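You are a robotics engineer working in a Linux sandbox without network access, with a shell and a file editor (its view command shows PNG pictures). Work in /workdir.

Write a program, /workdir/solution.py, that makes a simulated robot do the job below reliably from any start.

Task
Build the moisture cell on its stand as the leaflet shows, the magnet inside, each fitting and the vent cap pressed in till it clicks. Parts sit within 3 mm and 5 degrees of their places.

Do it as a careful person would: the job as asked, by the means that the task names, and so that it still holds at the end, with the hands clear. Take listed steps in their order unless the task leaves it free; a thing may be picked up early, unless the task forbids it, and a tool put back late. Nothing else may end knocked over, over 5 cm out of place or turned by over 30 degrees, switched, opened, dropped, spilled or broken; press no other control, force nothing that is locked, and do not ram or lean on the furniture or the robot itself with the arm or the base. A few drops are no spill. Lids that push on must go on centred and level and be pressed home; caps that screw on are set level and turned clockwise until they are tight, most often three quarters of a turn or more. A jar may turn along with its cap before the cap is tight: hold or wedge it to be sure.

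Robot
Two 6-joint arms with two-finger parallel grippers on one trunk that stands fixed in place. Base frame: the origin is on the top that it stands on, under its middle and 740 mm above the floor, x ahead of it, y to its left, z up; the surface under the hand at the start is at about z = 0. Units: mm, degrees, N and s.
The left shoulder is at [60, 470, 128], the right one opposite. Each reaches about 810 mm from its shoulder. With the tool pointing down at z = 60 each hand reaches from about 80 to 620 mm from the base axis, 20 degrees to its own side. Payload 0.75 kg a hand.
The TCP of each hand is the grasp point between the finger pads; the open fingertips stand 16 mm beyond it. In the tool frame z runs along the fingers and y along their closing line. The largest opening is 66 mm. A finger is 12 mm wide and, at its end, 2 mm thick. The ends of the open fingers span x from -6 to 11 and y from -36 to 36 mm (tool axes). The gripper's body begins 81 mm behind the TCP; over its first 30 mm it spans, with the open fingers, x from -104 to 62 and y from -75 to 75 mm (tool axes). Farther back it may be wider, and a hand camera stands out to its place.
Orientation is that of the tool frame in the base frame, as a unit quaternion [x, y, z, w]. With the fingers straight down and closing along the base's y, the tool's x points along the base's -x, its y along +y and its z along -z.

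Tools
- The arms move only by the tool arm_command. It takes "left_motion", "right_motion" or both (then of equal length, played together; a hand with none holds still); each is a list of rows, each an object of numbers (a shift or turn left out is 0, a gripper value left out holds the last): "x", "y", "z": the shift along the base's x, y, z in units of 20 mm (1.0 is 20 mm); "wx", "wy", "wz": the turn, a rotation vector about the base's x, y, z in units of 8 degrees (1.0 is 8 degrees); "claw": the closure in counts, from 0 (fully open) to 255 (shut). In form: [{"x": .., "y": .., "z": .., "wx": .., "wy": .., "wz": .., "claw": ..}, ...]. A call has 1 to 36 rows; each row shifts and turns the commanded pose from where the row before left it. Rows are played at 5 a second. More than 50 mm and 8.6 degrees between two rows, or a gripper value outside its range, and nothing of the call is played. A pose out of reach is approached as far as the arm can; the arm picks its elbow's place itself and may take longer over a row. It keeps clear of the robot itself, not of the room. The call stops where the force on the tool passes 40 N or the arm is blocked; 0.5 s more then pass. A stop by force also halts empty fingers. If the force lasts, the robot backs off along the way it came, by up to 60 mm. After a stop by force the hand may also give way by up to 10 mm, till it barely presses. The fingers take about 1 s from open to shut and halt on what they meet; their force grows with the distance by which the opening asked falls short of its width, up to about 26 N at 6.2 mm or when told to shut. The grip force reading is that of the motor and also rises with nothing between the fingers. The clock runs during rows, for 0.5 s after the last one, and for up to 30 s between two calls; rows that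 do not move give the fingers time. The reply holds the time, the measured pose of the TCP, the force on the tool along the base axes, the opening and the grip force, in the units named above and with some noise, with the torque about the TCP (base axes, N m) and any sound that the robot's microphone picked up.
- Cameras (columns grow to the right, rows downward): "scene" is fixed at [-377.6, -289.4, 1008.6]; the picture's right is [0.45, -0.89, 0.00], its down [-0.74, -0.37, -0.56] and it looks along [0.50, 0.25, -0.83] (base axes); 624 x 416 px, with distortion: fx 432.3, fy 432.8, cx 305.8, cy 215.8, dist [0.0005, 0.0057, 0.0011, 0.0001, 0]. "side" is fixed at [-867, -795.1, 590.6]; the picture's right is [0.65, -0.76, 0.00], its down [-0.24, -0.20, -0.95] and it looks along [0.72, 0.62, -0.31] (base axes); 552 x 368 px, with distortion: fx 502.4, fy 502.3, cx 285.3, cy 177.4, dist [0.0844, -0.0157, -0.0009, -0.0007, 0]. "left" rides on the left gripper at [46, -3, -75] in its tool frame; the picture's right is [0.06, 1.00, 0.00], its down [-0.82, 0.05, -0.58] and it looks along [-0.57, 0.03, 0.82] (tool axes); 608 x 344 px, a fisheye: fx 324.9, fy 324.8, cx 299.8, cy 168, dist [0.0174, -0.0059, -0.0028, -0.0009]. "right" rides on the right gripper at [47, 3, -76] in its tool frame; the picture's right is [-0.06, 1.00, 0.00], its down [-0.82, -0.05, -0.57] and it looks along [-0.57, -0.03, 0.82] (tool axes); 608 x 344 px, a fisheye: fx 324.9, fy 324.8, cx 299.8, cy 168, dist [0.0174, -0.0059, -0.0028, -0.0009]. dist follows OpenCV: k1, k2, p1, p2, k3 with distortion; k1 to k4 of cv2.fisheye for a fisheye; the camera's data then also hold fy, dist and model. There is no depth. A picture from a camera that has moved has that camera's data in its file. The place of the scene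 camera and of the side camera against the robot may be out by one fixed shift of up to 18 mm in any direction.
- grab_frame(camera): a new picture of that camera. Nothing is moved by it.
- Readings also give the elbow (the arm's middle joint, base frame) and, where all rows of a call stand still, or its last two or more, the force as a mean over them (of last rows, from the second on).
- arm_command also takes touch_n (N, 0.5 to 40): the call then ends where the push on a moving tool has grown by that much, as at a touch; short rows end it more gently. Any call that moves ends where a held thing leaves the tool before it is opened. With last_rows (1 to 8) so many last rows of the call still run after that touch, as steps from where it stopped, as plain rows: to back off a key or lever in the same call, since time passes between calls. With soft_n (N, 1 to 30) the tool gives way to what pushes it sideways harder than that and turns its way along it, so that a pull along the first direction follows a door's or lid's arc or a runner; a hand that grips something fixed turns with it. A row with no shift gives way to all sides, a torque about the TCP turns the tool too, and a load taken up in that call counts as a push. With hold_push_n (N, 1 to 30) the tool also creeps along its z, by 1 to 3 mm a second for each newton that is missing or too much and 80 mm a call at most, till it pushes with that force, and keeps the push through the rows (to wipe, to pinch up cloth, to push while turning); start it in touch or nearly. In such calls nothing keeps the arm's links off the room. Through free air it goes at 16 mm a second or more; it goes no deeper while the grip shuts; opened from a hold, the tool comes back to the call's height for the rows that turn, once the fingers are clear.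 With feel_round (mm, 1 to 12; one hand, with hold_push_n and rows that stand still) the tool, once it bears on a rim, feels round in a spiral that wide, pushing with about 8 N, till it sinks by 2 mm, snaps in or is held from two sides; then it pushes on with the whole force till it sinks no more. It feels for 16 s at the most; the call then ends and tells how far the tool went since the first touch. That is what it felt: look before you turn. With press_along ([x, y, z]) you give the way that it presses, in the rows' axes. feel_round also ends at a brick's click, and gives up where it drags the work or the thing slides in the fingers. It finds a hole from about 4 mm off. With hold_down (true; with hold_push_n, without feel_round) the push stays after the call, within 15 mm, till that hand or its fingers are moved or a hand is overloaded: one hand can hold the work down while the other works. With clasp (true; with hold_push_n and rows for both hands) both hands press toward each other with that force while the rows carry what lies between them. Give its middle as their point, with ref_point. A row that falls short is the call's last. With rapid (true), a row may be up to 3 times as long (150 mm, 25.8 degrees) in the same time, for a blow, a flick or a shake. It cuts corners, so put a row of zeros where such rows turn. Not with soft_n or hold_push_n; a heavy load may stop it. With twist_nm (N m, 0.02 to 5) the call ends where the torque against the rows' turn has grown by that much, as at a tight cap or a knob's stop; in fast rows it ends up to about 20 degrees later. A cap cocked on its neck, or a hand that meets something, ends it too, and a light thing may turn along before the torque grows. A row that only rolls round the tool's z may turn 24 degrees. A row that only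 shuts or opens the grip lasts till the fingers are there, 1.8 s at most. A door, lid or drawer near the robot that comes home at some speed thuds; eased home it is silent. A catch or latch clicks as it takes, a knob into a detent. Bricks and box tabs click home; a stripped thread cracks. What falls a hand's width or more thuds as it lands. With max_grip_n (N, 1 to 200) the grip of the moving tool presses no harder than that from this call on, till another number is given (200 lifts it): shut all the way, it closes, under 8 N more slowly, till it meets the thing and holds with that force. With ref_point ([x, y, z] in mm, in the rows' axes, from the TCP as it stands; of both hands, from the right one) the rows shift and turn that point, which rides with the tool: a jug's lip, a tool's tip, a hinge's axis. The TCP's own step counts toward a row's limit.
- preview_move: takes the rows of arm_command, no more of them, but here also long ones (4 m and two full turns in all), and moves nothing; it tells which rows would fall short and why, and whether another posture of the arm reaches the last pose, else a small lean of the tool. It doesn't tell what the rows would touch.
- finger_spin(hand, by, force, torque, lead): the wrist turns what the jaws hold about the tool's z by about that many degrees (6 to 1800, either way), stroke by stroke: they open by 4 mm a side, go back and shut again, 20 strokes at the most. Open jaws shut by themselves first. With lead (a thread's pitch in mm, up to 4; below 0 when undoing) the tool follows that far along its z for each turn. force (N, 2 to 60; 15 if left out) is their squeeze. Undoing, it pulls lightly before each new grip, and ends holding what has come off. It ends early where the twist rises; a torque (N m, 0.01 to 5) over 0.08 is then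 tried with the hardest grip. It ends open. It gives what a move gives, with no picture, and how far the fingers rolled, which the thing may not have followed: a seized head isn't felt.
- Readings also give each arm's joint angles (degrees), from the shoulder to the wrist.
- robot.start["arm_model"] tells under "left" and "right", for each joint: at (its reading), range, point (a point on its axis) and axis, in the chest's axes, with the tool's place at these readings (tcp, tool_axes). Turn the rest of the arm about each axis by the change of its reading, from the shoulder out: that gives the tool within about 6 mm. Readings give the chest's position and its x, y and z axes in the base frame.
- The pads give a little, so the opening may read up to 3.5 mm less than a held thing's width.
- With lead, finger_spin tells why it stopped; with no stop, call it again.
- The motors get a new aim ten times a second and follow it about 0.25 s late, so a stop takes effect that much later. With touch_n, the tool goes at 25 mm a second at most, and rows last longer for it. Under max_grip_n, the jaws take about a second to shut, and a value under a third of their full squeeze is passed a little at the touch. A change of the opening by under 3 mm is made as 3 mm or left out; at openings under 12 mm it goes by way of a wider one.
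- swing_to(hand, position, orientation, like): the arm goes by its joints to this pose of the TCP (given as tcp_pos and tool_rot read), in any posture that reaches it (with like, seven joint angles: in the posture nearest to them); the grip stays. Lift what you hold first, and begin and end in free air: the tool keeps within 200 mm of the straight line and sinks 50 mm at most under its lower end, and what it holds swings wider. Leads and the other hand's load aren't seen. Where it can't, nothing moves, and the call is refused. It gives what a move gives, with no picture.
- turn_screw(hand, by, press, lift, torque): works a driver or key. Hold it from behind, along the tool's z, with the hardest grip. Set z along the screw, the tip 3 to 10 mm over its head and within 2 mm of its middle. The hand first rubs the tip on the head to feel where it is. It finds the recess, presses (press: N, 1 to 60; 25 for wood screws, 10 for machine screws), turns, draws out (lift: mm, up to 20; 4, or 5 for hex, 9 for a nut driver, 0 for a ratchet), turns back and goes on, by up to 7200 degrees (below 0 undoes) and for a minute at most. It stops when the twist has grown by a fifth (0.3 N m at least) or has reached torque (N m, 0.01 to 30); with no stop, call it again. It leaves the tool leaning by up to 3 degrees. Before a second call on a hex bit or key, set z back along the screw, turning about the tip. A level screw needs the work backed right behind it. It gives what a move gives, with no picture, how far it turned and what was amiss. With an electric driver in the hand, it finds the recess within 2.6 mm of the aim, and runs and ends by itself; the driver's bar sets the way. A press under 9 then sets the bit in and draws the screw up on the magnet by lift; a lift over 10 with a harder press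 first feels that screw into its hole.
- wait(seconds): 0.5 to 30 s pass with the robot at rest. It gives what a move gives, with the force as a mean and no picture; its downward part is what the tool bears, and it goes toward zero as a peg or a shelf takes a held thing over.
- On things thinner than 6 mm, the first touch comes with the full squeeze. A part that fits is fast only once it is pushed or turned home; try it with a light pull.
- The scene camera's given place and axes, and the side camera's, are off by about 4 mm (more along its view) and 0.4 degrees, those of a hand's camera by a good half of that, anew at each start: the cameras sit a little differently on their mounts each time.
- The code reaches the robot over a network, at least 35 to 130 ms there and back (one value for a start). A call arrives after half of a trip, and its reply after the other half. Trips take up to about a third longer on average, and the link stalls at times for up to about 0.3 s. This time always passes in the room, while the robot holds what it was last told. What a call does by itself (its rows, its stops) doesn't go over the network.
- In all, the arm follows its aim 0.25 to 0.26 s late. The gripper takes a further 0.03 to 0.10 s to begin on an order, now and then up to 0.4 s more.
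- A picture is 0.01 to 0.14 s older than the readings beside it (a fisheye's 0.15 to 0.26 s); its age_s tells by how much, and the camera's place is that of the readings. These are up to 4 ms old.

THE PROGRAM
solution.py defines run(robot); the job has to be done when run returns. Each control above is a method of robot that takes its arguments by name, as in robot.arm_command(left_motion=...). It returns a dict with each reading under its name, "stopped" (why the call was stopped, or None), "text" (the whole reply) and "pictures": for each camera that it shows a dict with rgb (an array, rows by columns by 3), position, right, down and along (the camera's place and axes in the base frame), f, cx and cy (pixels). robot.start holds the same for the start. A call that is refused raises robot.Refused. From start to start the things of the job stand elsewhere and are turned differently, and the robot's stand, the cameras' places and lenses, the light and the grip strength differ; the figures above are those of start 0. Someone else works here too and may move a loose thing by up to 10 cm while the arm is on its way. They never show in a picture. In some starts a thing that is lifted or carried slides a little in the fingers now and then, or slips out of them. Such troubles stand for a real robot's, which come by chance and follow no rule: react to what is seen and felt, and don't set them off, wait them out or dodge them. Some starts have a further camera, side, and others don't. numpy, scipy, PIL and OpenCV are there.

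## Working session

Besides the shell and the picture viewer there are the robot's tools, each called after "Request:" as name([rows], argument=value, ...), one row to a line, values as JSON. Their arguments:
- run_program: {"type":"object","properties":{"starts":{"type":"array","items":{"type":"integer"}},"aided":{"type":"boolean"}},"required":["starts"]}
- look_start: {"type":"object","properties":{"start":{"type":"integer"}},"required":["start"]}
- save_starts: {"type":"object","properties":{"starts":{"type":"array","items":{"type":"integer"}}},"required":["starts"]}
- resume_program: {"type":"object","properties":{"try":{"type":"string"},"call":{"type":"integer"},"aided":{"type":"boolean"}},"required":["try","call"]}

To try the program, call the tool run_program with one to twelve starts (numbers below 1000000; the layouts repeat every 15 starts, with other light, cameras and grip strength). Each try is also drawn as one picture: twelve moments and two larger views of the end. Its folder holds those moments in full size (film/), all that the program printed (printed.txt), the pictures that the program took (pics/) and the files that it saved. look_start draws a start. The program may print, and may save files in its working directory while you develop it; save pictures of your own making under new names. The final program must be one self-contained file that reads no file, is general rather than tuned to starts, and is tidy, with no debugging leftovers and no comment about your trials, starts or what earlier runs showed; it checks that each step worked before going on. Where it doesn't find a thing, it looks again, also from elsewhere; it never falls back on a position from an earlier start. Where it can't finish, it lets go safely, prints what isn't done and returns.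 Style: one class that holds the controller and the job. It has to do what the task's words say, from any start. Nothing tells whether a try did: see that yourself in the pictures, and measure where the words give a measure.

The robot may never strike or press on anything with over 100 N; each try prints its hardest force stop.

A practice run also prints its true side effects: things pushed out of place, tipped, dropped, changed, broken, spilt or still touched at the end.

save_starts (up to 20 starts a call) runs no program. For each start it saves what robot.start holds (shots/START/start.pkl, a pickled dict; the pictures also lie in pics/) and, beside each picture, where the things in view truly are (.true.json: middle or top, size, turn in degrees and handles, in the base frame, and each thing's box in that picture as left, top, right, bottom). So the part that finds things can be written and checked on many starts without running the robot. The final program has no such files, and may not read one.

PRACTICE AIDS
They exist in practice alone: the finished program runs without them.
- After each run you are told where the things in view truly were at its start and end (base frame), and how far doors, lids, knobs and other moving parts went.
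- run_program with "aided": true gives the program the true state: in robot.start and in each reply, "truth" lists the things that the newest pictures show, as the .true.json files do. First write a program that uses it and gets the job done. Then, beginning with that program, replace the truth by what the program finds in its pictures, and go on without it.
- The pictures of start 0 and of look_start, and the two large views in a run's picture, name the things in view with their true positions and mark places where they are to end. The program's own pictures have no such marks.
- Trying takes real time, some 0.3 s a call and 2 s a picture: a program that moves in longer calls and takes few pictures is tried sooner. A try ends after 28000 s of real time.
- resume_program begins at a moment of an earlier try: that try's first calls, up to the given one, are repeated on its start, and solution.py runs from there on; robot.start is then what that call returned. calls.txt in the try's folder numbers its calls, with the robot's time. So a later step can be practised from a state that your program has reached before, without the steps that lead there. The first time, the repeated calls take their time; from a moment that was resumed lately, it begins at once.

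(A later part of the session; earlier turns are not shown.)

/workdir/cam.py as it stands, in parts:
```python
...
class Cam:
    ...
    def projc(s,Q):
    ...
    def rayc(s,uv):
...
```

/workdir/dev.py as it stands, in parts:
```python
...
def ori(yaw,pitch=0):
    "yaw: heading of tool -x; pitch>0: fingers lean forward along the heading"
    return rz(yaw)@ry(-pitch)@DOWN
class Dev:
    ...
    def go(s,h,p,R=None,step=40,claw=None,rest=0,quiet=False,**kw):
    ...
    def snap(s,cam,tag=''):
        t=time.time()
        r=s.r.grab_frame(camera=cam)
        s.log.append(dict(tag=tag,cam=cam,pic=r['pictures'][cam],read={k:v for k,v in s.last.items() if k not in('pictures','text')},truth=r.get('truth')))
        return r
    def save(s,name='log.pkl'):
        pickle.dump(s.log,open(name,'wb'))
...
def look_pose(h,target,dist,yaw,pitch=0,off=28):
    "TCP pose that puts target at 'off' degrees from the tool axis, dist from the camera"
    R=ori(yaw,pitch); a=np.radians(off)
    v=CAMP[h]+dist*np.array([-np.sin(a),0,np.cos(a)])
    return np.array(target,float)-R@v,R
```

View /workdir/v/m.png

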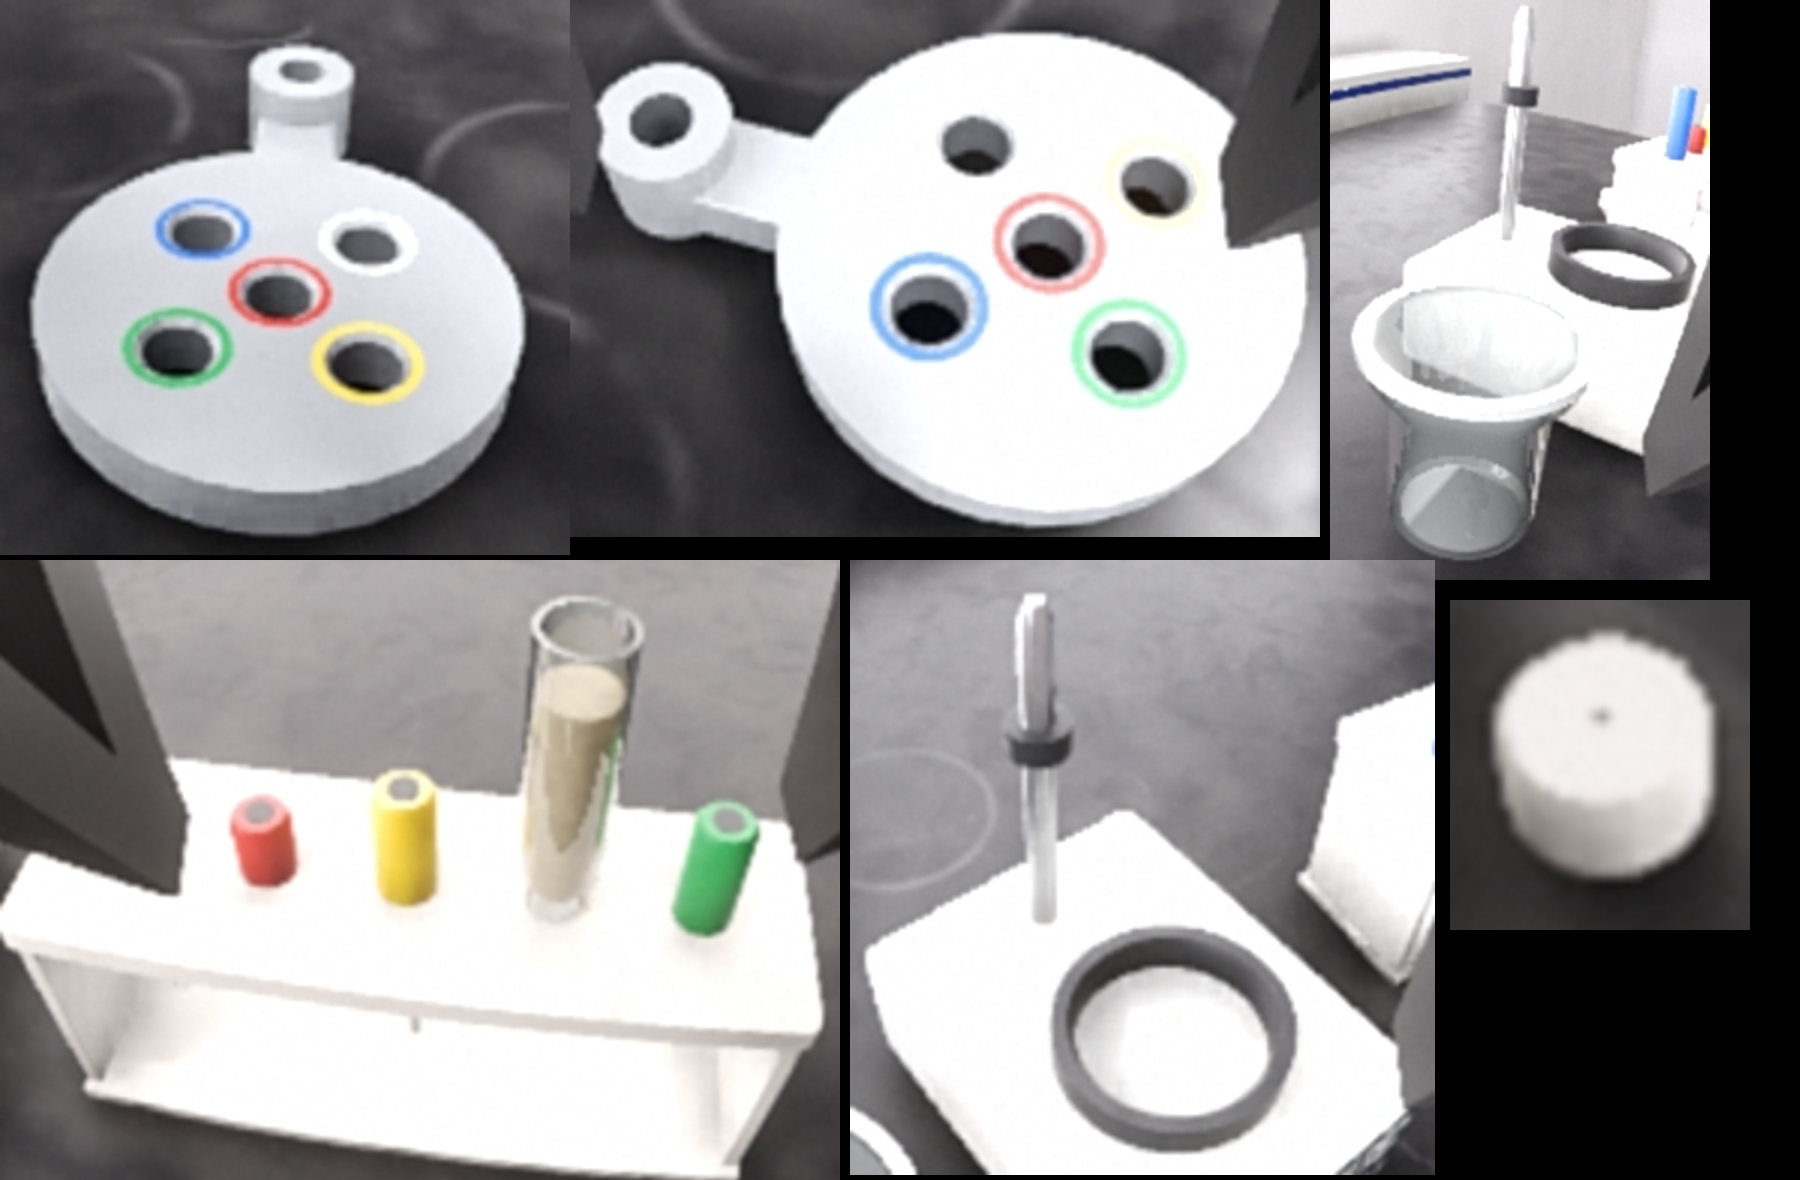

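```bash
cd /workdir; cat > meas.py <<'E'
import numpy as np, cv2, pickle
from cam import *
from scipy.spatial.transform import Rotation as Rot
from scipy.optimize import least_squares
from scipy.ndimage import map_coordinates, gaussian_filter
from PIL import Image
np.set_printoptions(precision=2,suppress=True,linewidth=160)
def chans(rgb):
    f=rgb.astype(np.float32)
    return {'g':gaussian_filter(f.mean(2),.6),'s':gaussian_filter(f.max(2)-f.min(2),.5),'m':gaussian_filter(f.min(2),.5)}
def circ(c,r,z,a): 
    return np.stack([c[0]+r*np.cos(a),c[1]+r*np.sin(a),z+0*a],-1),np.stack([np.cos(a),np.sin(a),0*a],-1),np.stack([-np.sin(a),np.cos(a),0*a],-1)
def line(a,b,out,n,m=.08):
    t=np.linspace(m,1-m,n)[:,None];a=np.array(a,float);b=np.array(b,float)
    return a+(b-a)*t,np.tile(np.array(out,float),(n,1)),np.tile((b-a)/np.linalg.norm(b-a),(n,1))
def arc(c,r,z,eye,side,n=40,marg=0.15):
    d=eye[:2]-np.array(c[:2]);a0=np.arctan2(d[1],d[0]);h=np.arccos(min(1,r/np.linalg.norm(d)))
    if side=='near': a=a0+np.linspace(-h,h,n)*(1-marg)
    elif side=='far': a=a0+np.pi+np.linspace(-(np.pi-h),np.pi-h,n)*(1-marg)
    else: a=np.linspace(0,2*np.pi,n,endpoint=False)
    return circ(c,r,z,a)
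def sides(c,r,z0,z1,eye,n=10):
    d=eye[:2]-np.array(c[:2]);a0=np.arctan2(d[1],d[0]);h=np.arccos(min(1,r/np.linalg.norm(d)))
    o=[]
    for a in(a0-h,a0+h):
        u=np.array([np.cos(a),np.sin(a),0]);b=np.array([c[0],c[1],0])+r*u
        o.append(line(b+[0,0,z0],b+[0,0,z1],u,n))
    return tuple(np.concatenate(x) for x in zip(*o))
def posed(c,x):
    return c.p+x[:3], Rot.from_rotvec(x[3:6],degrees=True).as_matrix()@c.R
def fmask(cam):
    m=np.zeros((344,608),np.uint8)
    P=[[(0,0),(148,0),(207,205),(203,243),(0,200)],[(608,0),(485,0),(402,218),(402,255),(608,205)]] if cam=='left' else [[(0,0),(138,0),(203,210),(200,242),(0,200)],[(608,0),(475,0),(400,195),(400,232),(608,190)]]
    for p in P: cv2.fillPoly(m,[np.array(p)],1)
    return m[::-1,::-1]
def bundle(views,model,g0,free,sched=(8,5,3,2,2,2),prior=(15,4)):
    g=dict(g0)
    for w in sched:
        obs=[]
        for v in views:
            c=v['c'];p,R=posed(c,v['x']);v['eye']=p.copy();o=[]
            for (P,N,T),ch,pol,bl in model(g,p):
                u=c.projc((P-p)@R);t=c.projc((P+.1*T-p)@R)-u;n=np.stack([-t[:,1],t[:,0]],1);n/=np.linalg.norm(n,axis=1,keepdims=True)
                n*=np.sign(((c.projc((P+.1*N-p)@R)-u)*n).sum(1))[:,None]
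                s=np.arange(-w-.5,w+.51,.25);q=u[:,None]+s[None,:,None]*n[:,None]
                I=map_coordinates(v['ch'][ch],[q[...,1],q[...,0]],order=1,mode='nearest')
                if pol=='ridge': G=I[:,2:-2]-I.min(1,keepdims=True)
                else: G=pol*(I[:,:-4]-I[:,4:])
                k=G.argmax(1);pk=G.max(1);W=np.clip(G-.6*pk[:,None],0,None)*(abs(np.arange(G.shape[1])-k[:,None])<=6)
                d=(W*s[2:-2]).sum(1)/(W.sum(1)+1e-9)
                ok=(pk>(25 if pol=='ridge' else 12))&(k>0)&(k<G.shape[1]-1)&(u[:,0]>3)&(u[:,0]<604)&(u[:,1]>3)&(u[:,1]<340)
                ok&=map_coordinates(v['mask'],[u[:,1],u[:,0]],order=0)==0
                o.append((u+d[:,None]*n,n,ok))
            obs.append(o)
        fr=free if w<=5 else []
        def res(z):
            gg=dict(g);gg.update(zip(fr,z[:len(fr)]));out=[]
            for i,v in enumerate(views):
                x=z[len(fr)+7*i:][:7];p,R=posed(v['c'],x)
                for ((P,N,T),ch,pol,bl),(u,n,ok) in zip(model(gg,v['eye']),obs[i]):
                    out.append((((v['c'].projc((P-p)@R)-u)*n).sum(1)+bl*x[6])[ok])
                out.append(np.r_[x[:3]/prior[0],x[3:6]/prior[1],x[6]/.5]*.3)
            return np.concatenate(out)
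        z=np.r_[[g[k] for k in fr],np.concatenate([v['x'] for v in views])]
        r=least_squares(res,z,loss='cauchy',f_scale=max(.3,w/6),max_nfev=15)
        g.update(zip(fr,r.x))
        for i,v in enumerate(views): v['x']=r.x[len(fr)+7*i:][:7];v['obs']=obs[i]
    print({k:round(float(g[k]),2) for k in free},'med',np.median(abs(r.fun)))
    return g
def coarse(v,model,g,rng=45):
    c=v['c'];best=None
    gy,gx=np.gradient(gaussian_filter(v['ch']['g'],2.0));m=np.hypot(gx,gy);gx=gx/(m+4)*(1-v['mask']);gy=gy/(m+4)*(1-v['mask'])
    for roll in(-4,-2,0,2,4):
      for dz in(-10,0,10):
        R=Rot.from_rotvec(c.R[:,2]*roll,degrees=True).as_matrix()@c.R;p=c.p+c.R[:,2]*dz;U=[];NN=[]
        for (P,N,T),ch,pol,bl in model(g,p):
            if ch=='s':continue
            u=c.projc((P-p)@R);t=c.projc((P+.1*T-p)@R)-u;n=np.stack([-t[:,1],t[:,0]],1);n/=np.linalg.norm(n,axis=1,keepdims=True)
            n*=np.sign(((c.projc((P+.1*N-p)@R)-u)*n).sum(1))[:,None];U.append(u);NN.append(-pol*n)
        U=np.concatenate(U);NN=np.concatenate(NN)
        d=np.stack(np.meshgrid(np.arange(-rng,rng+1,2),np.arange(-rng,rng+1,2)),-1).reshape(-1,2)
        q=np.rint(U[None]+d[:,None]).astype(int);X=np.clip(q[...,0],0,607);Y=np.clip(q[...,1],0,343)
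        sc=(gx[Y,X]*NN[:,0]+gy[Y,X]*NN[:,1]).sum(1);k=sc.argmax()
        if best is None or sc[k]>best[0]: best=(sc[k],R,p,U.mean(0),d[k])
    _,R,p,u,d=best
    Rn=R@Rot.align_vectors(c.rayc(u)[None],c.rayc(u+d)[None])[0].as_matrix()
    v['x']=np.r_[p-c.p,Rot.from_matrix(Rn@c.R.T).as_rotvec(degrees=True),0]
def mkviews(L,idx,origin,yaw):
    V=[];Rz=Rot.from_euler('z',yaw,degrees=True).as_matrix()
    for i in idx:
        c=Cam(L[i]['pic']);c.p=Rz.T@(c.p-origin);c.R=Rz.T@c.R
        V.append(dict(i=i,c=c,ch=chans(c.rgb),mask=fmask(L[i]['cam']),x=np.zeros(7),Rz=Rz))
    return V
def show(V,model,g,out,s=3,cols=3,size=200):
    T=[]
    for v in V:
        c=v['c'];p,R=posed(c,v['x']);im=cv2.resize(c.rgb,None,fx=s,fy=s,interpolation=cv2.INTER_CUBIC);A=[]
        for (P,N,_),ch,pol,bl in model(g,p):
            u=c.projc((P-p)@R);A.append(u)
            for q in u: cv2.circle(im,tuple(np.rint((q+.5)*s-.5).astype(int)),1,(255,0,255),-1)
        A=np.concatenate(A);m=(A.min(0)+A.max(0))/2*s
        T.append(cv2.getRectSubPix(im,(size*s,size*s),tuple(map(float,m)))[::-1,::-1])
    while len(T)%cols:T.append(T[0]*0)
    Image.fromarray(np.vstack([np.hstack(T[i:i+cols]) for i in range(0,len(T),cols)])).save(out)
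E
cat > m_lid.py <<'E'
from meas import *
L=pickle.load(open('runs/004_start1/log.pkl','rb'))
def model(g,eye):
    o=[];zt=g['zt']
    o.append((arc((0,0),45,zt,eye,'far',60),'g',1,1));o.append((arc((0,0),45,g['zb'],eye,'near',30,.3),'g',1,1))
    for k,c in enumerate([(0,0),(g['a'],g['b']),(g['a'],-g['b']),(-g['a2'],g['b2']),(-g['a2'],-g['b2'])]):
        o.append((arc(c,g['rh'],zt-g['ch'],eye,'all',20),'g',-1,-1))
        if k!=2: o.append((arc(c,g['rr'],zt,eye,'all',24),'s','ridge',0))
    o.append((arc((g['e'],0),g['re'],g['ze'],eye,'far',20),'g',1,1))
    o.append((arc((g['e'],0),g['rhe'],g['ze'],eye,'all',16),'g',-1,-1))
    return o
g=dict(zt=16,zb=4,a=17,b=17,a2=17,b2=17,rh=6,ch=2,rr=8.5,e=68,re=12,ze=27,rhe=5.3)
V=mkviews(L,range(8),np.array([39.3,304.5,0]),-91)
for v in V: coarse(v,model,g)
g=bundle(V,model,g,[k for k in g if k!='ze'])
for v in V: print(v['i'],v['Rz']@v['x'][:3],v['Rz']@v['x'][3:6],v['x'][6],L[v['i']]['read']['left_joint angles'])
show(V[1:7],model,g,'v/m.png',size=220,s=2)
E
python3 m_lid.py
```

```text
{'zt': 19.19, 'zb': 7.05, 'a': 16.29, 'b': 16.31, 'a2': 16.35, 'b2': 16.32, 'rh': 6.16, 'ch': 1.35, 'rr': 8.53, 'e': 68.24, 're': 12.17, 'rhe': 5.52} med 0.11498075954222389
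0 [17.55 17.38  0.1 ] [-1.2   8.84 -0.77] 0.5467793309131201 [94.0, -20.2, 0.0, 120.5, 1.2, 99.3, 4.0]
1 [-0.79  6.88  1.85] [0.7  4.62 0.87] 0.30371609083257367 [93.9, -11.6, 0.0, 130.6, 1.2, 80.3, 3.8]
2 [-2.46  6.92  0.29] [0.78 3.88 0.42] 0.17338129381034523 [96.4, -31.5, 0.0, 145.8, 0.0, 65.7, 6.6]
3 [-2.74  7.69 -2.31] [0.27 4.06 0.54] 0.1073884884905479 [88.6, -30.1, 0.0, 145.6, 0.5, 64.7, -41.5]
4 [-1.03  9.02 -3.45] [0.1  4.18 0.64] 0.16532954649773257 [86.0, -25.0, 0.0, 141.9, 0.7, 63.9, -84.5]
5 [-0.35  5.34  2.98] [1.67 3.82 0.54] 0.1298580096079757 [103.4, -29.6, 0.0, 144.4, -0.7, 65.5, 53.7]
6 [1.19 4.93 2.63] [1.78 3.51 0.67] 0.1792889880153866 [106.1, -24.7, 0.0, 141.8, -0.9, 64.0, 96.2]
7 [-2.85 10.47 -2.47] [ 2.42  1.81 -0.45] 0.20797975957278245 [122.7, -72.0, 0.0, 162.7, -15.4, 66.3, 35.1]
```

View /workdir/v/m.png

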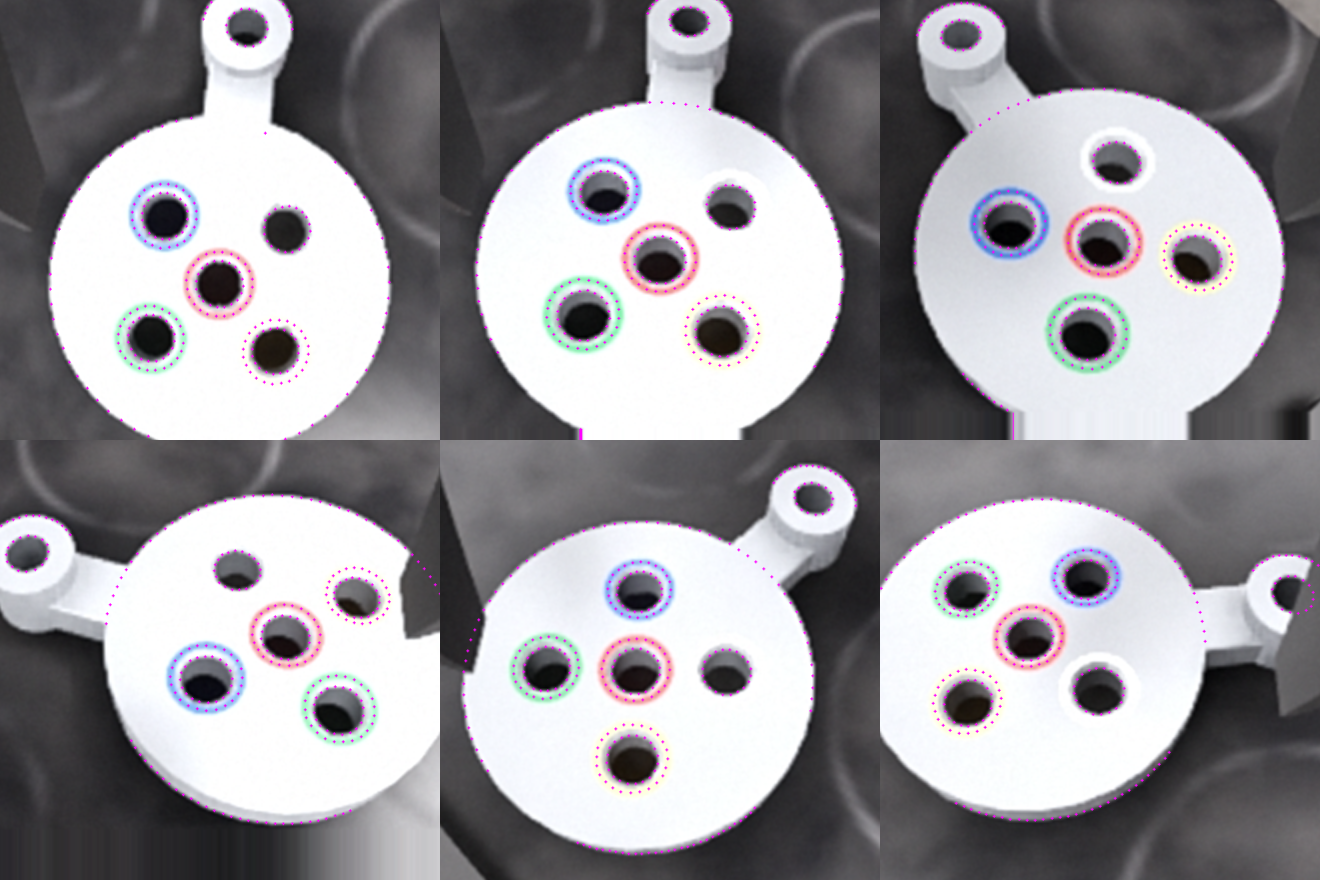

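```bash
cd /workdir; cat >> meas.py <<'E'
def boxsil(b,eye,n=12):
    "silhouette edges of box b=((x0,x1),(y0,y1),(z0,z1))"
    o=[]
    for ax in range(3):
        i,j=[k for k in range(3) if k!=ax]
        for si in(0,1):
            for sj in(0,1):
                fi=(eye[i]-b[i][si])*(2*si-1)>0;fj=(eye[j]-b[j][sj])*(2*sj-1)>0
                if fi!=fj:
                    a=np.zeros(3);a[i]=b[i][si];a[j]=b[j][sj];c=a.copy();a[ax]=b[ax][0];c[ax]=b[ax][1]
                    out=np.zeros(3);out[i if not fi else j]=(2*si-1) if not fi else (2*sj-1)
                    o.append(line(a,c,out,n))
    return tuple(np.concatenate(x) for x in zip(*o))
E
cat > m_st.py <<'E'
from meas import *
L=pickle.load(open('runs/004_start1/log.pkl','rb'))
def model(g,eye):
    o=[];H=70.
    e=eye
    o.append((boxsil(((g['x0'],g['x1']),(-g['w'],g['w']),(H-g['h'],H)),EYE(eye),14),'g',1,1))
    o.append((arc((0,0),g['ro'],H+g['hr'],eye,'far',24),'g',-1,-1));o.append((arc((0,0),g['ro'],H,eye,'near',24),'g',-1,-1))
    o.append((arc((0,0),g['ri'],H,eye,'far',16,.35),'g',1,1));o.append((arc((0,0),g['ri2'],H+g['hr'],eye,'near',16,.35),'g',1,1))
    o.append((arc((68,0),g['rc'],H+g['c0'],eye,'near',8,.5),'g',-1,-1))
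    o.append((sides((68,0),g['rc'],H+g['c0'],H+g['c1'],eye,3),'g',-1,-1))
    o.append((sides((68,0),g['rod'],H+2,H+25,eye,6),'g',-1,-1))
    o.append((arc((68,0),g['rod'],H,eye,'near',4,.5),'g',-1,-1))
    return o
EYE=lambda e:e
g=dict(x0=-70,x1=90,w=60,h=66,ro=36,hr=14,ri=29,ri2=31,rc=10,c0=82,c1=90,rod=5)
V=mkviews(L,[13,14,15,16,17,18,19,20,11,10],np.array([152,0,0]),0)
for v in V: coarse(v,model,g,50)
g=bundle(V,model,g,[k for k in g if k not in('w','c1')])
for v in V: print(v['i'],v['Rz']@v['x'][:3],v['Rz']@v['x'][3:6],v['x'][6])
show(V[:8],model,g,'v/m.png',size=240,s=2,cols=4)
pickle.dump(V,open('v/standV.pkl','wb'))
E
python3 m_st.py
```

```text
{'x0': -65.88, 'x1': 96.22, 'h': 65.78, 'ro': 36.44, 'hr': 13.02, 'ri': 32.84, 'ri2': 33.88, 'rc': 7.64, 'c0': 76.59, 'rod': 2.86} med 0.0802163608153692
13 [-0.45  8.23 12.82] [-0.01  4.01 -2.63] -1.271562550015368
14 [ 1.79 10.9  11.57] [-0.3   4.26 -2.48] -1.3011484503785242
15 [ 1.49  7.4  10.59] [-0.34  4.44 -2.44] -1.3678129806613888
16 [-3.95  6.13 12.68] [-0.    3.27 -1.29] -1.1910316078336427
17 [ 3.05  9.91 13.42] [ 1.05  4.47 -1.91] -1.3389059348862644
18 [  4.6  -10.02  14.7 ] [-2.36  2.18  2.18] -1.2932850957910855
19 [  3.48 -12.78  11.6 ] [-1.94  1.98  2.07] -1.4051911355836069
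20 [ 7.71 -9.37 11.4 ] [-2.08  2.59  1.96] -1.4229099900269102
11 [-2.27  6.37 12.67] [ 0.22  4.89 -0.56] -1.4471230771263472
10 [0.04 5.7  8.63] [-0.7   4.9  -1.15] -1.1774260525932407
```

View /workdir/v/m.png

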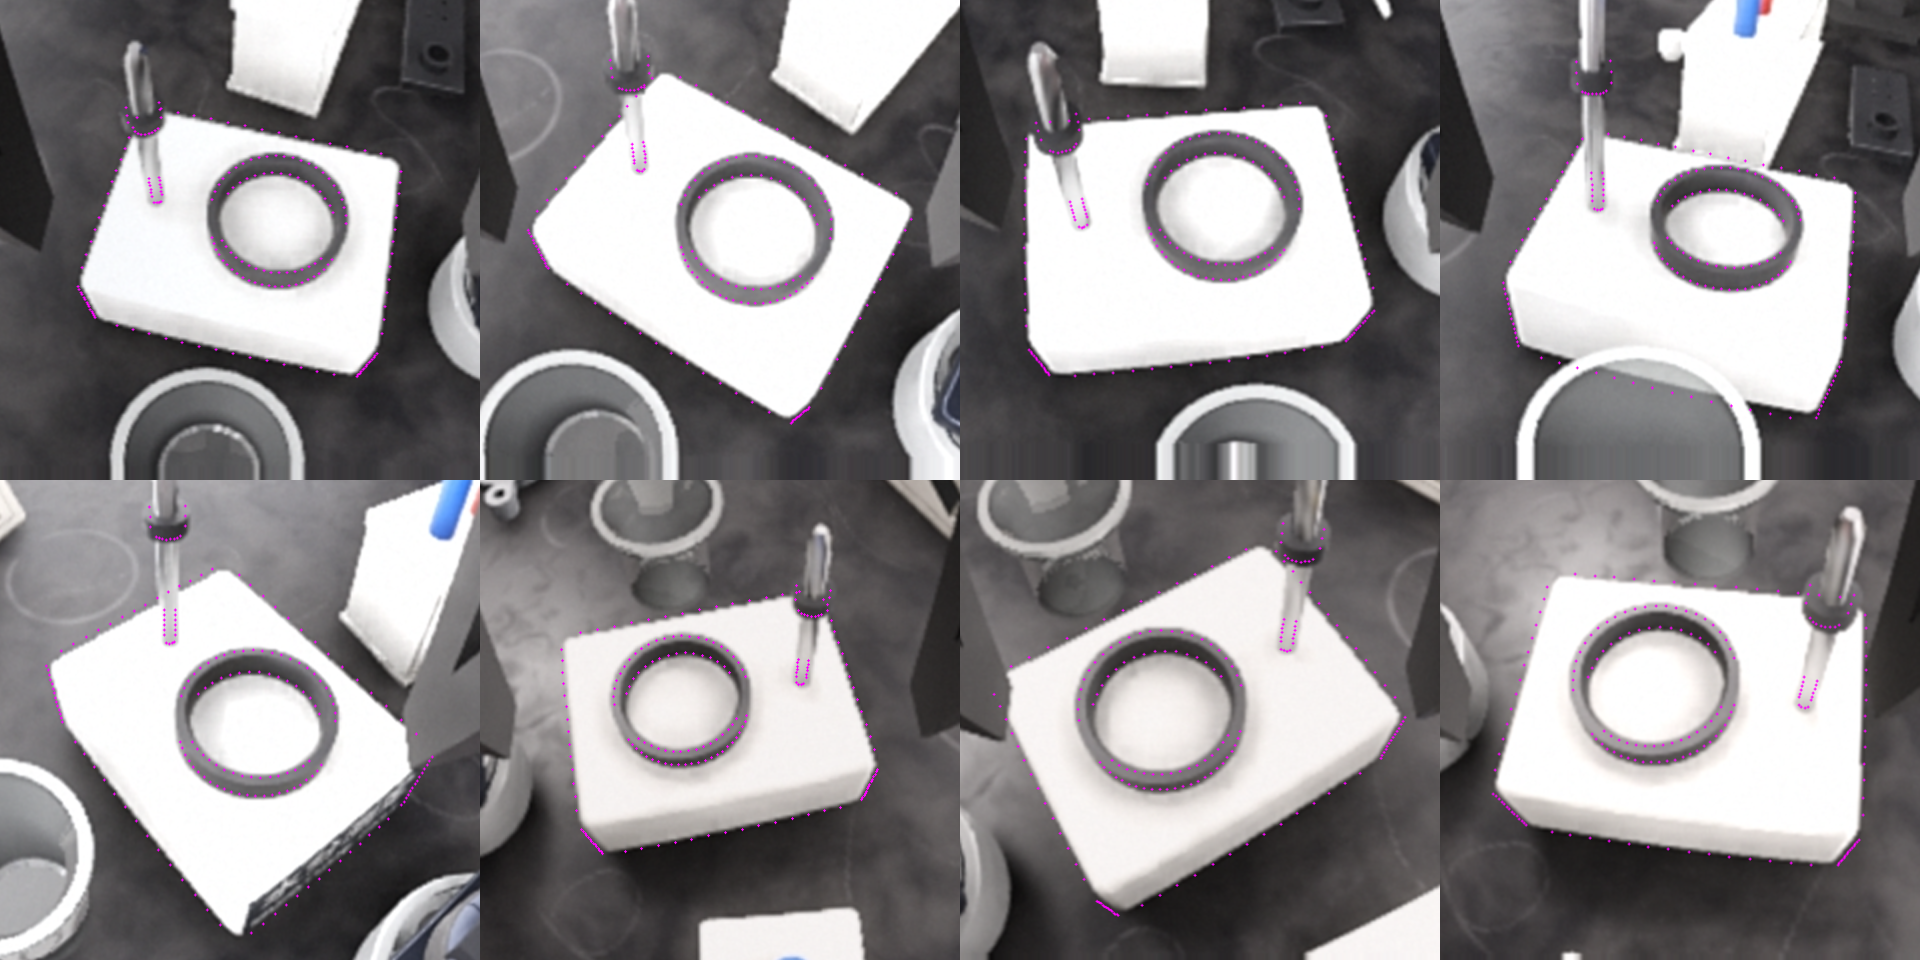

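```bash
cd /workdir; sed -i 's|x\[6\]/.5\]\*.3)|0]*.3); out.append(np.full(30,(x[6]-.2)*1.0))|' meas.py; sed -i 's/H=70\./H=60./; s/h=66/h=60/; s/v\/m.png/v\/a.png/' m_st.py; python3 m_st.py
cat > m_ves.py <<'E'
from meas import *
L=pickle.load(open('runs/004_start1/log.pkl','rb'))
V=pickle.load(open('v/standV.pkl','rb'))
# rod tip and collar: rectify onto the vertical plane through the rod facing the camera
T=[]
def side_view(v,c0,z0,z1,hw,res=5):
    c=v['c'];p,R=posed(c,v['x']);d=p[:2]-c0;d/=np.linalg.norm(d);t=np.array([-d[1],d[0],0])
    S,Z=np.meshgrid(np.arange(-hw,hw,1/res),np.arange(z1,z0,-1/res))
    P=np.array([c0[0],c0[1],0])+S[...,None]*t+Z[...,None]*np.array([0,0,1.])
    u=c.projc((P-p)@R).astype(np.float32);im=cv2.remap(c.rgb,u[...,0],u[...,1],cv2.INTER_CUBIC)
    for z in range(z0,z1,10): cv2.line(im,(0,(z1-z)*res),(8,(z1-z)*res),(255,0,255));cv2.putText(im,str(z),(10,(z1-z)*res+4),0,.35,(255,0,255))
    for s in range(-hw,hw,5): cv2.line(im,((s+hw)*res,0),((s+hw)*res,10 if s%10==0 else 5),(255,0,255))
    print(v['i'],'elev',np.degrees(np.arctan2(p[2]-(z0+z1)/2,np.linalg.norm(p[:2]-c0))))
    return im
Image.fromarray(np.hstack([side_view(v,np.array([68,0.]),120,210,20,6) for v in V[:8]])).save('v/m.png')
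E
python3 m_ves.py
```

```text
{'x0': -65.53, 'x1': 96.47, 'h': 60.61, 'ro': 38.94, 'hr': 14.6, 'ri': 32.02, 'ri2': 33.47, 'rc': 12.62, 'c0': 81.46, 'rod': 3.36} med 0.12013217668395659
13 [-1.22 16.82  7.77] [-0.92  3.91 -2.58] 0.16974378090813605
14 [-1.44 17.16  6.71] [-0.99  3.88 -2.37] 0.2540433306899164
15 [ 1.79 14.86  5.79] [-1.17  4.3  -2.44] 0.1784637663859856
16 [-2.48 12.79  6.4 ] [-0.4   3.15 -1.92] 0.24671674844796657
17 [-3.35 14.53  6.99] [ 0.55  3.69 -1.74] 0.20653563145141485
18 [  6.09 -18.92   9.69] [-1.42  2.4   2.21] 0.12430118503926342
19 [ -0.29 -18.92   6.57] [-1.23  1.46  1.87] 0.1406666230765968
20 [  9.98 -15.97   6.53] [-1.32  2.73  2.17] 0.12957664537269953
11 [ 0.37 11.91  5.97] [-0.3   5.28 -0.89] 0.1904958603511846
10 [ 1.84 11.83  5.42] [-0.62  4.53 -1.38] 0.2326958288171767
13 elev 50.71404309255281
14 elev 47.78353914666331
15 elev 51.261140339597695
16 elev 29.116545252670583
17 elev 35.60985771690871
18 elev 50.94408220668138
19 elev 45.88807614106659
20 elev 50.608483348304546
```

View /workdir/v/m.png

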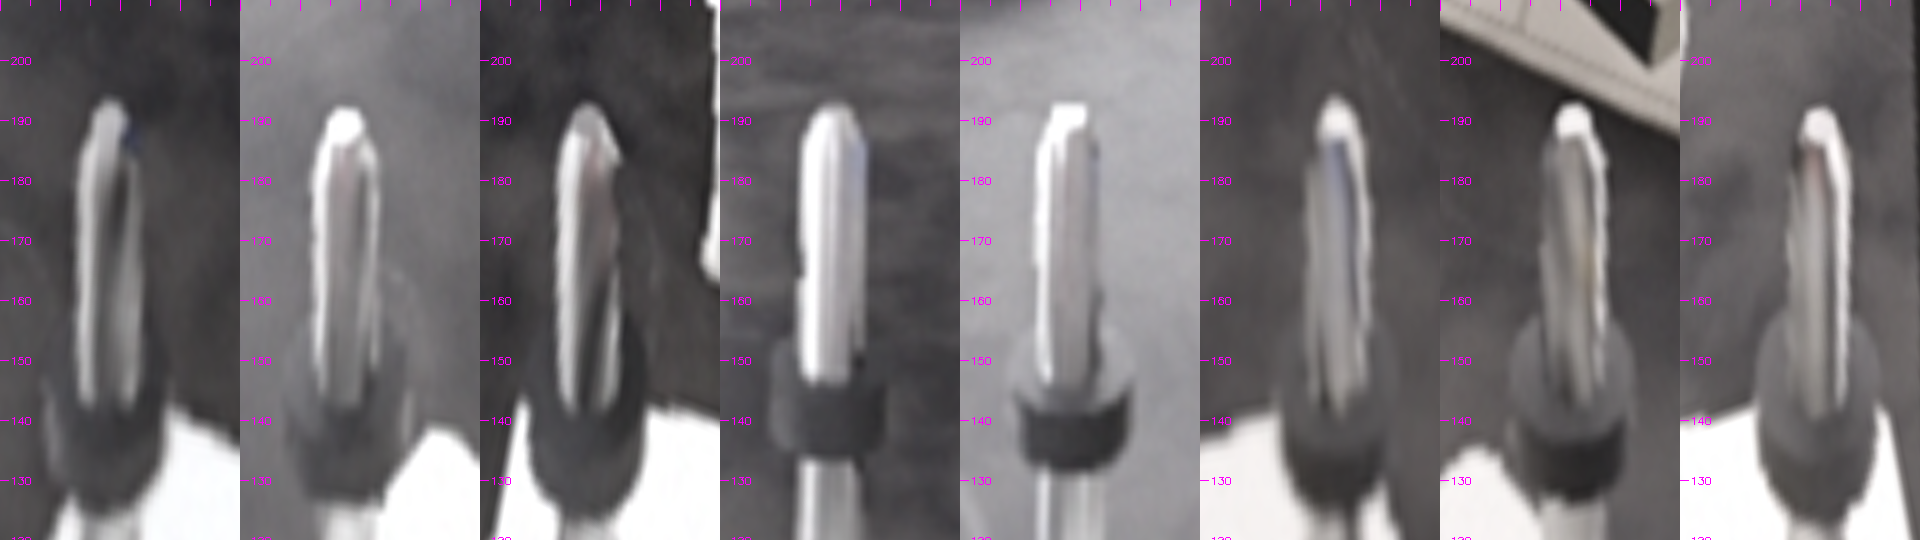

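```bash
cd /workdir; cat >> meas.py <<'E'
def rbox(b,r,eye,n=12):
    P,N,T=boxsil([(a+r,c-r) for a,c in b],eye,n)
    m=np.cross(T,P-eye);m/=np.linalg.norm(m,axis=1,keepdims=True);m*=np.sign((m*N).sum(1))[:,None]
    return P+r*m,m,T
E
cat > m_st2.py <<'E'
from meas import *
L=pickle.load(open('runs/004_start1/log.pkl','rb'))
def model(g,eye):
    o=[];H=g['h']
    P,N,T=boxsil(((-60,90),(-55,55),(5,55)),eye,14)
    r=g['r'];P=np.stack([np.interp(P[:,0],[-60,90],[g['x0']+r,g['x0']+g['l']-r]),P[:,1]/55*(g['w']-r),np.interp(P[:,2],[5,55],[r+g['z0'],H-r])],1)
    m=np.cross(T,P-eye);m/=np.linalg.norm(m,axis=1,keepdims=True);m*=np.sign((m*N).sum(1))[:,None]
    o.append(((P+r*m,m,T),'g',1,1))
    o.append((arc((0,0),g['ro'],H+g['hr'],eye,'far',24),'g',-1,-1));o.append((arc((0,0),g['ro'],H,eye,'near',24),'g',-1,-1))
    o.append((arc((0,0),g['ri'],H,eye,'far',16,.35),'g',1,1));o.append((arc((0,0),g['ri'],H+g['hr2'],eye,'near',16,.35),'g',1,1))
    o.append((arc((g['e'],0),10,H+g['c0'],eye,'near',8,.3),'g',-1,-1))
    o.append((sides((g['e'],0),g['rod'],H+2,H+25,eye,6),'g',-1,-1))
    return o
g=dict(x0=-65,l=160,w=60,h=60,z0=0,r=4,ro=38,hr=14,ri=31,hr2=12,c0=78,rod=5,e=68)
V=mkviews(L,[13,14,15,16,17,18,19,20,11,10],np.array([152,0,0]),0)
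for v in V: coarse(v,model,g,50)
g=bundle(V,model,g,[k for k in g if k not in('w','h')])
for v in V: print(v['i'],v['Rz']@v['x'][:3],v['Rz']@v['x'][3:6],v['x'][6])
def model(g,eye):
    o=[]
    o.append((arc((0,0),41,86,eye,'far',40),'g',1,1));o.append((arc((0,0),41,g['zb'],eye,'near',30),'g',1,1))
    o.append((arc((0,0),g['ri'],86,eye,'all',40),'g',-1,-1))
    o.append((arc((0,0),g['rb'],0,eye,'near',20),'g',1,1))
    o.append((sides((0,0),g['rb'],3,25,eye,8),'g',1,1))
    return o
g=dict(zb=82,ri=34.5,rb=30)
V=mkviews(L,[8,9,10,11,12,17,18,19,20],np.array([162,133,0]),0)
for v in V: coarse(v,model,g,50)
g=bundle(V,model,g,list(g))
for v in V: print(v['i'],v['Rz']@v['x'][:3],v['Rz']@v['x'][3:6],v['x'][6])
show(V[:8],model,g,'v/m.png',size=160,s=3,cols=4)
def model(g,eye):
    o=[]
    o.append((boxsil(((-g['l'],g['l']),(-35,35),(g['z0'],92)),eye,10),'g',1,1))
    for k,h in ((-2,52),(-1,20),(0,34),(2,34)):
        o.append((sides((k*g['p'],0),g['r'],94,90+h,eye,6),'s',1,0))
        o.append((arc((k*g['p'],0),g['r'],g['zb'],eye,'near',6),'s',1,0))
    return o
g=dict(l=105,p=38,r=8,zb=92,z0=86)
V=mkviews(L,[21,22,23,24,25,26,27,28],np.array([163.4,-231.4,0]),-98)
for v in V: coarse(v,model,g,50)
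g=bundle(V,model,g,['p','r','zb'])
for v in V: print(v['i'],v['Rz']@v['x'][:3],v['Rz']@v['x'][3:6],v['x'][6])
show(V[:8],model,g,'v/b.png',size=250,s=2,cols=4)
E
python3 m_st2.py; python3 -c "
from PIL import Image
a=Image.open('v/m.png');b=Image.open('v/b.png');M=Image.new('RGB',(2000,1960));M.paste(a,(0,0));M.paste(b,(0,960));M.resize((1600,1568)).save('v/m.png')"
```

```text
{'x0': -64.87, 'l': 160.11, 'z0': 1.05, 'r': 4.97, 'ro': 37.96, 'hr': 13.95, 'ri': 30.99, 'hr2': 10.94, 'c0': 76.45, 'rod': 5.02, 'e': 68.25} med 0.09294264850662128
13 [-0.5   8.82  0.65] [-0.29  3.98 -2.65] 0.216737135237764
14 [2.29 9.56 1.63] [-0.11  4.34 -2.54] 0.2902625792486632
15 [ 0.14  8.31 -0.84] [-0.63  4.24 -2.3 ] 0.256184637520571
16 [-1.98  7.32 -1.11] [-0.61  3.41 -1.66] 0.21305689802584268
17 [1.05 8.54 2.22] [ 1.16  4.04 -1.72] 0.25374938094877436
18 [  7.16 -12.04   2.4 ] [-1.86  2.57  2.29] 0.146987519382687
19 [  3.84 -12.08   1.97] [-2.04  2.11  1.97] 0.15925235172413668
20 [  6.73 -10.24   0.76] [-1.82  2.34  2.05] 0.18567823826336016
11 [-0.13  7.75 -0.98] [-0.49  5.25 -0.84] 0.171192317276262
10 [-2.73  7.35 -5.22] [-1.56  4.26 -0.99] 0.19175194961041175
{'zb': 82.32, 'ri': 35.46, 'rb': 29.34} med 0.11335747150864393
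8 [ 0.33  0.74 -2.42] [-0.09  4.47  0.12] 0.13909582700016723
9 [-1.52 -0.88 -1.42] [ 0.41  4.3  -0.26] 0.21474633020892053
10 [-3.6   0.21 -3.65] [-0.02  3.69 -0.61] 0.2616958612060252
11 [ 2.36  7.17 -5.07] [-0.8   5.34  0.  ] 0.17769694248136647
12 [1.07 0.07 6.44] [3.24 3.98 0.49] 0.38675264528340475
17 [ 7.23  3.85 -3.6 ] [1.15 3.92 0.42] 0.20440981825725785
18 [-1.34 -2.36 -5.34] [-1.9   2.15  0.44] 0.21958084476388345
19 [-1.   -3.33 -4.57] [-1.91  1.87  0.09] 0.18389270746405645
20 [-0.58 -2.8  -2.77] [-2.09  2.04  0.28] 0.2106892428145181
{'p': 38.54, 'r': 7.64, 'zb': 89.22} med 0.16886360255713181
21 [  3.43 -23.69  -3.88] [0.88 2.27 2.33] 0.23536567016456297
22 [  0.06 -15.65   0.38] [-1.23  1.48  2.44] 0.19896113288788111
23 [-11.64  -8.97  -2.  ] [-2.2  -0.56  1.67] 0.199731668627309
24 [-11.65 -10.32  -9.91] [-3.25 -2.46  1.01] 0.1852325499494599
25 [-10.77  -6.62  -1.86] [-2.53 -0.48  1.55] 0.17938125678917857
26 [12.49 -8.52  1.07] [-0.78  3.64  2.36] 0.21168611294160572
27 [18.54 -1.44 -5.92] [-1.01  4.91  2.41] 0.18096606903286658
28 [17.49 -1.06 -7.66] [-0.28  5.15  2.55] 0.21544585133557542
```

View /workdir/v/m.png

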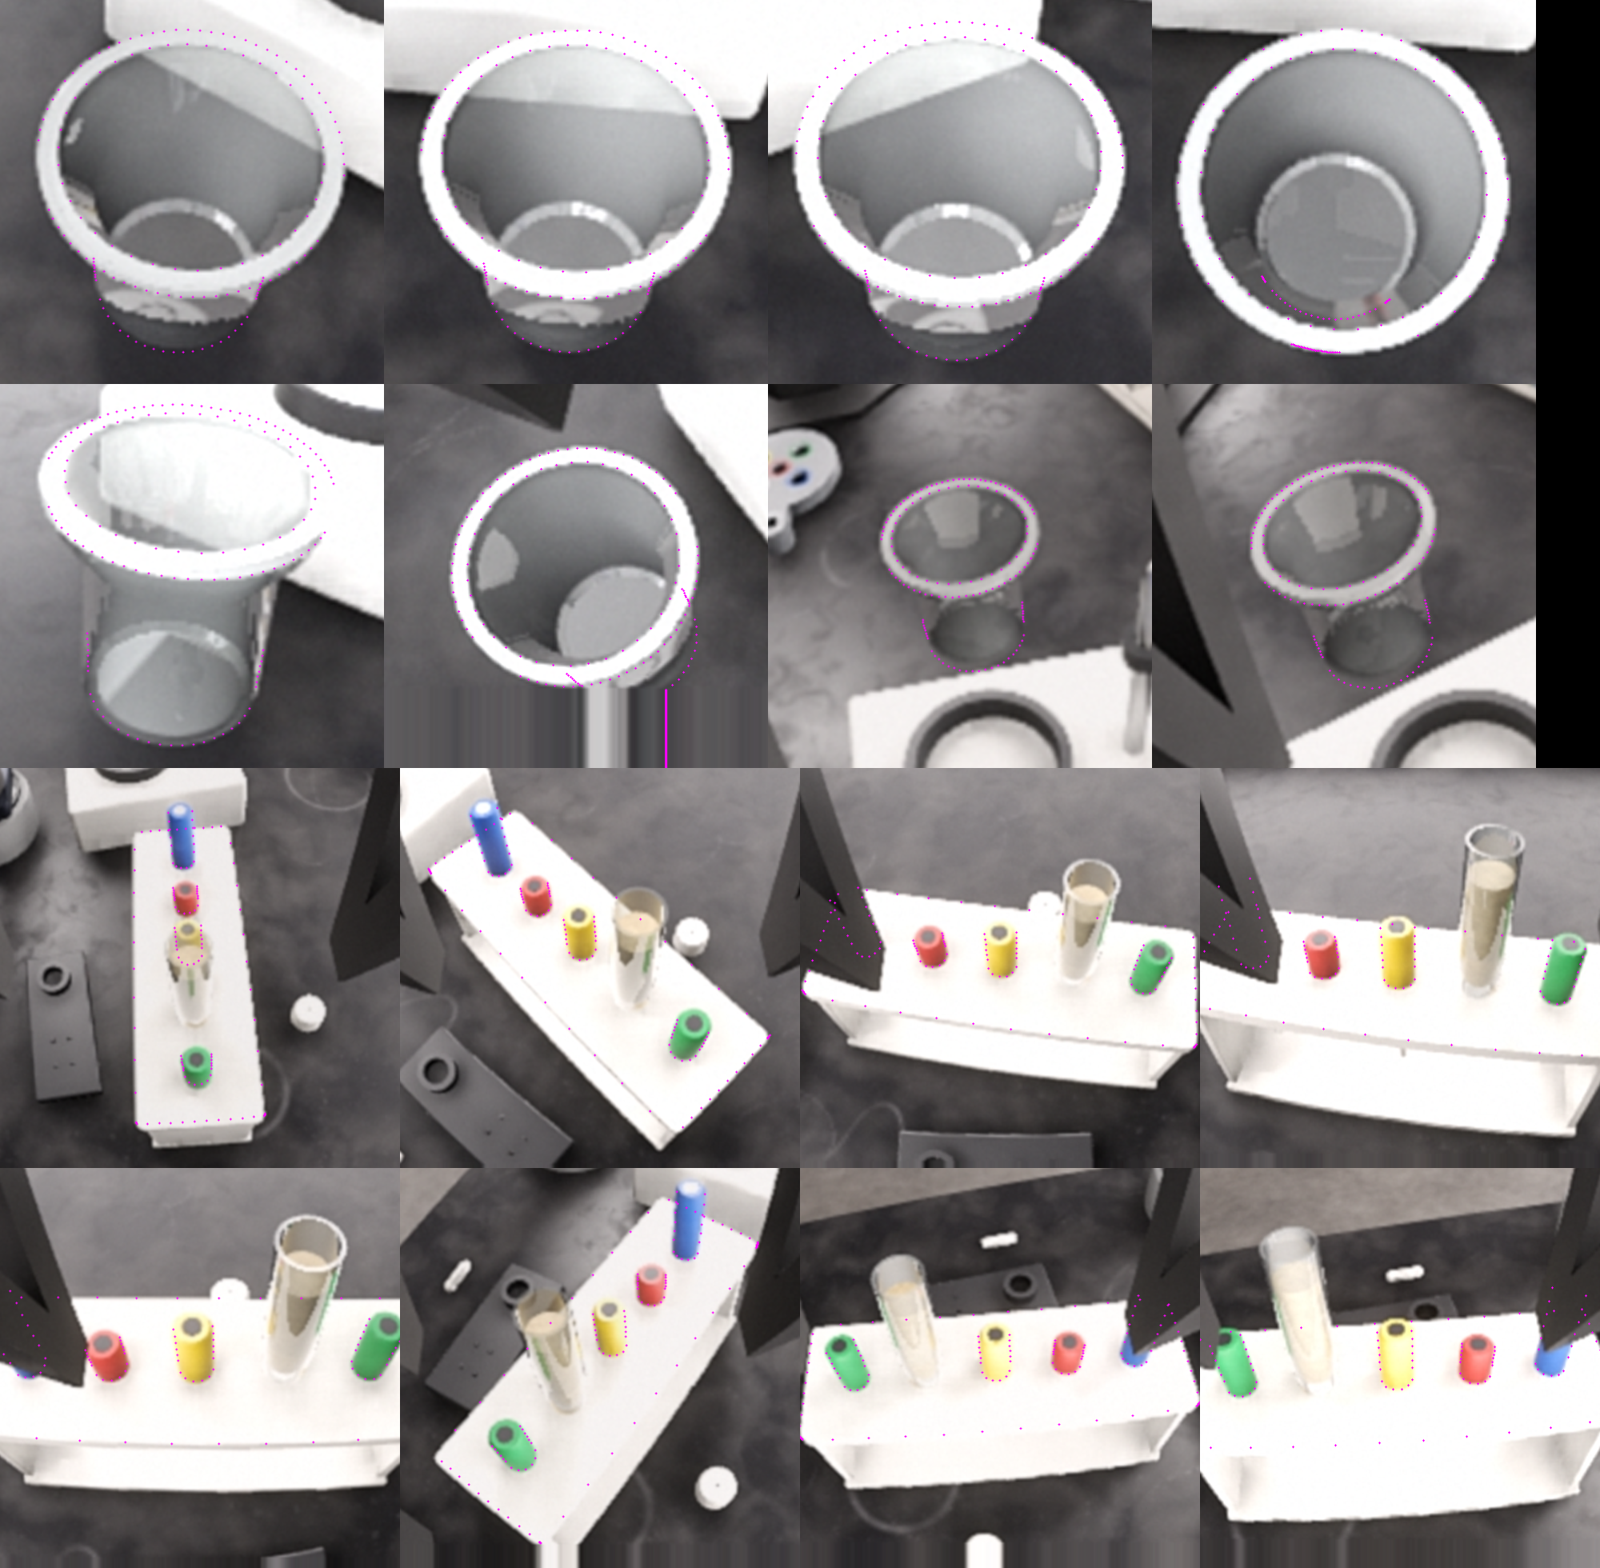

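```bash
cd /workdir
cat > solution.py <<'E'
import sys,os
sys.path.insert(0,'/workdir')
from dev import *
SY={0:0,1:0,2:0,3:0,4:-100,5:100,6:0,7:100,8:100,9:100,10:100,11:0,12:100,13:0,14:100}
def run(robot):
    d=Dev(robot)
    s=int(os.getcwd().split('start')[-1].split('_')[0])%15
    st=np.array([165,SY[s],50.])
    rng=np.random.default_rng(s)
    d.go('right',[200,-420,330],ori(45),quiet=True)
    for h,sg in(('left',1),('right',-1)):
        base=np.degrees(np.arctan2(st[1]-470*sg,st[0]-60))
        d.go(h,[170,300*sg,330],ori(base),quiet=True)
        n=0
        while n<22:
            yaw=base+rng.uniform(-45,45);pitch=rng.uniform(-10,45);dist=rng.uniform(240,400)
            p,R=look_pose(h,st,dist,yaw,pitch,rng.uniform(15,35))
            w=p-200*R[:,2]
            if p[2]<215 or np.linalg.norm(w-[60,470*sg,128])>575 or p[0]>260 or np.hypot(p[0],p[1])<150 or p[0]<80: continue
            r=d.go(h,p,R,rest=3,quiet=True)
            if r['stopped']: print(r['text'])
            d.snap(h,'stand');n+=1
        d.go(h,[200,400*sg,330],ori(base/2),quiet=True)
    d.log.append(dict(tag='start',cam='scene',pic=robot.start['pictures']['scene'],read=robot.start))
    d.save()
E
```

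```text
(no output)
```

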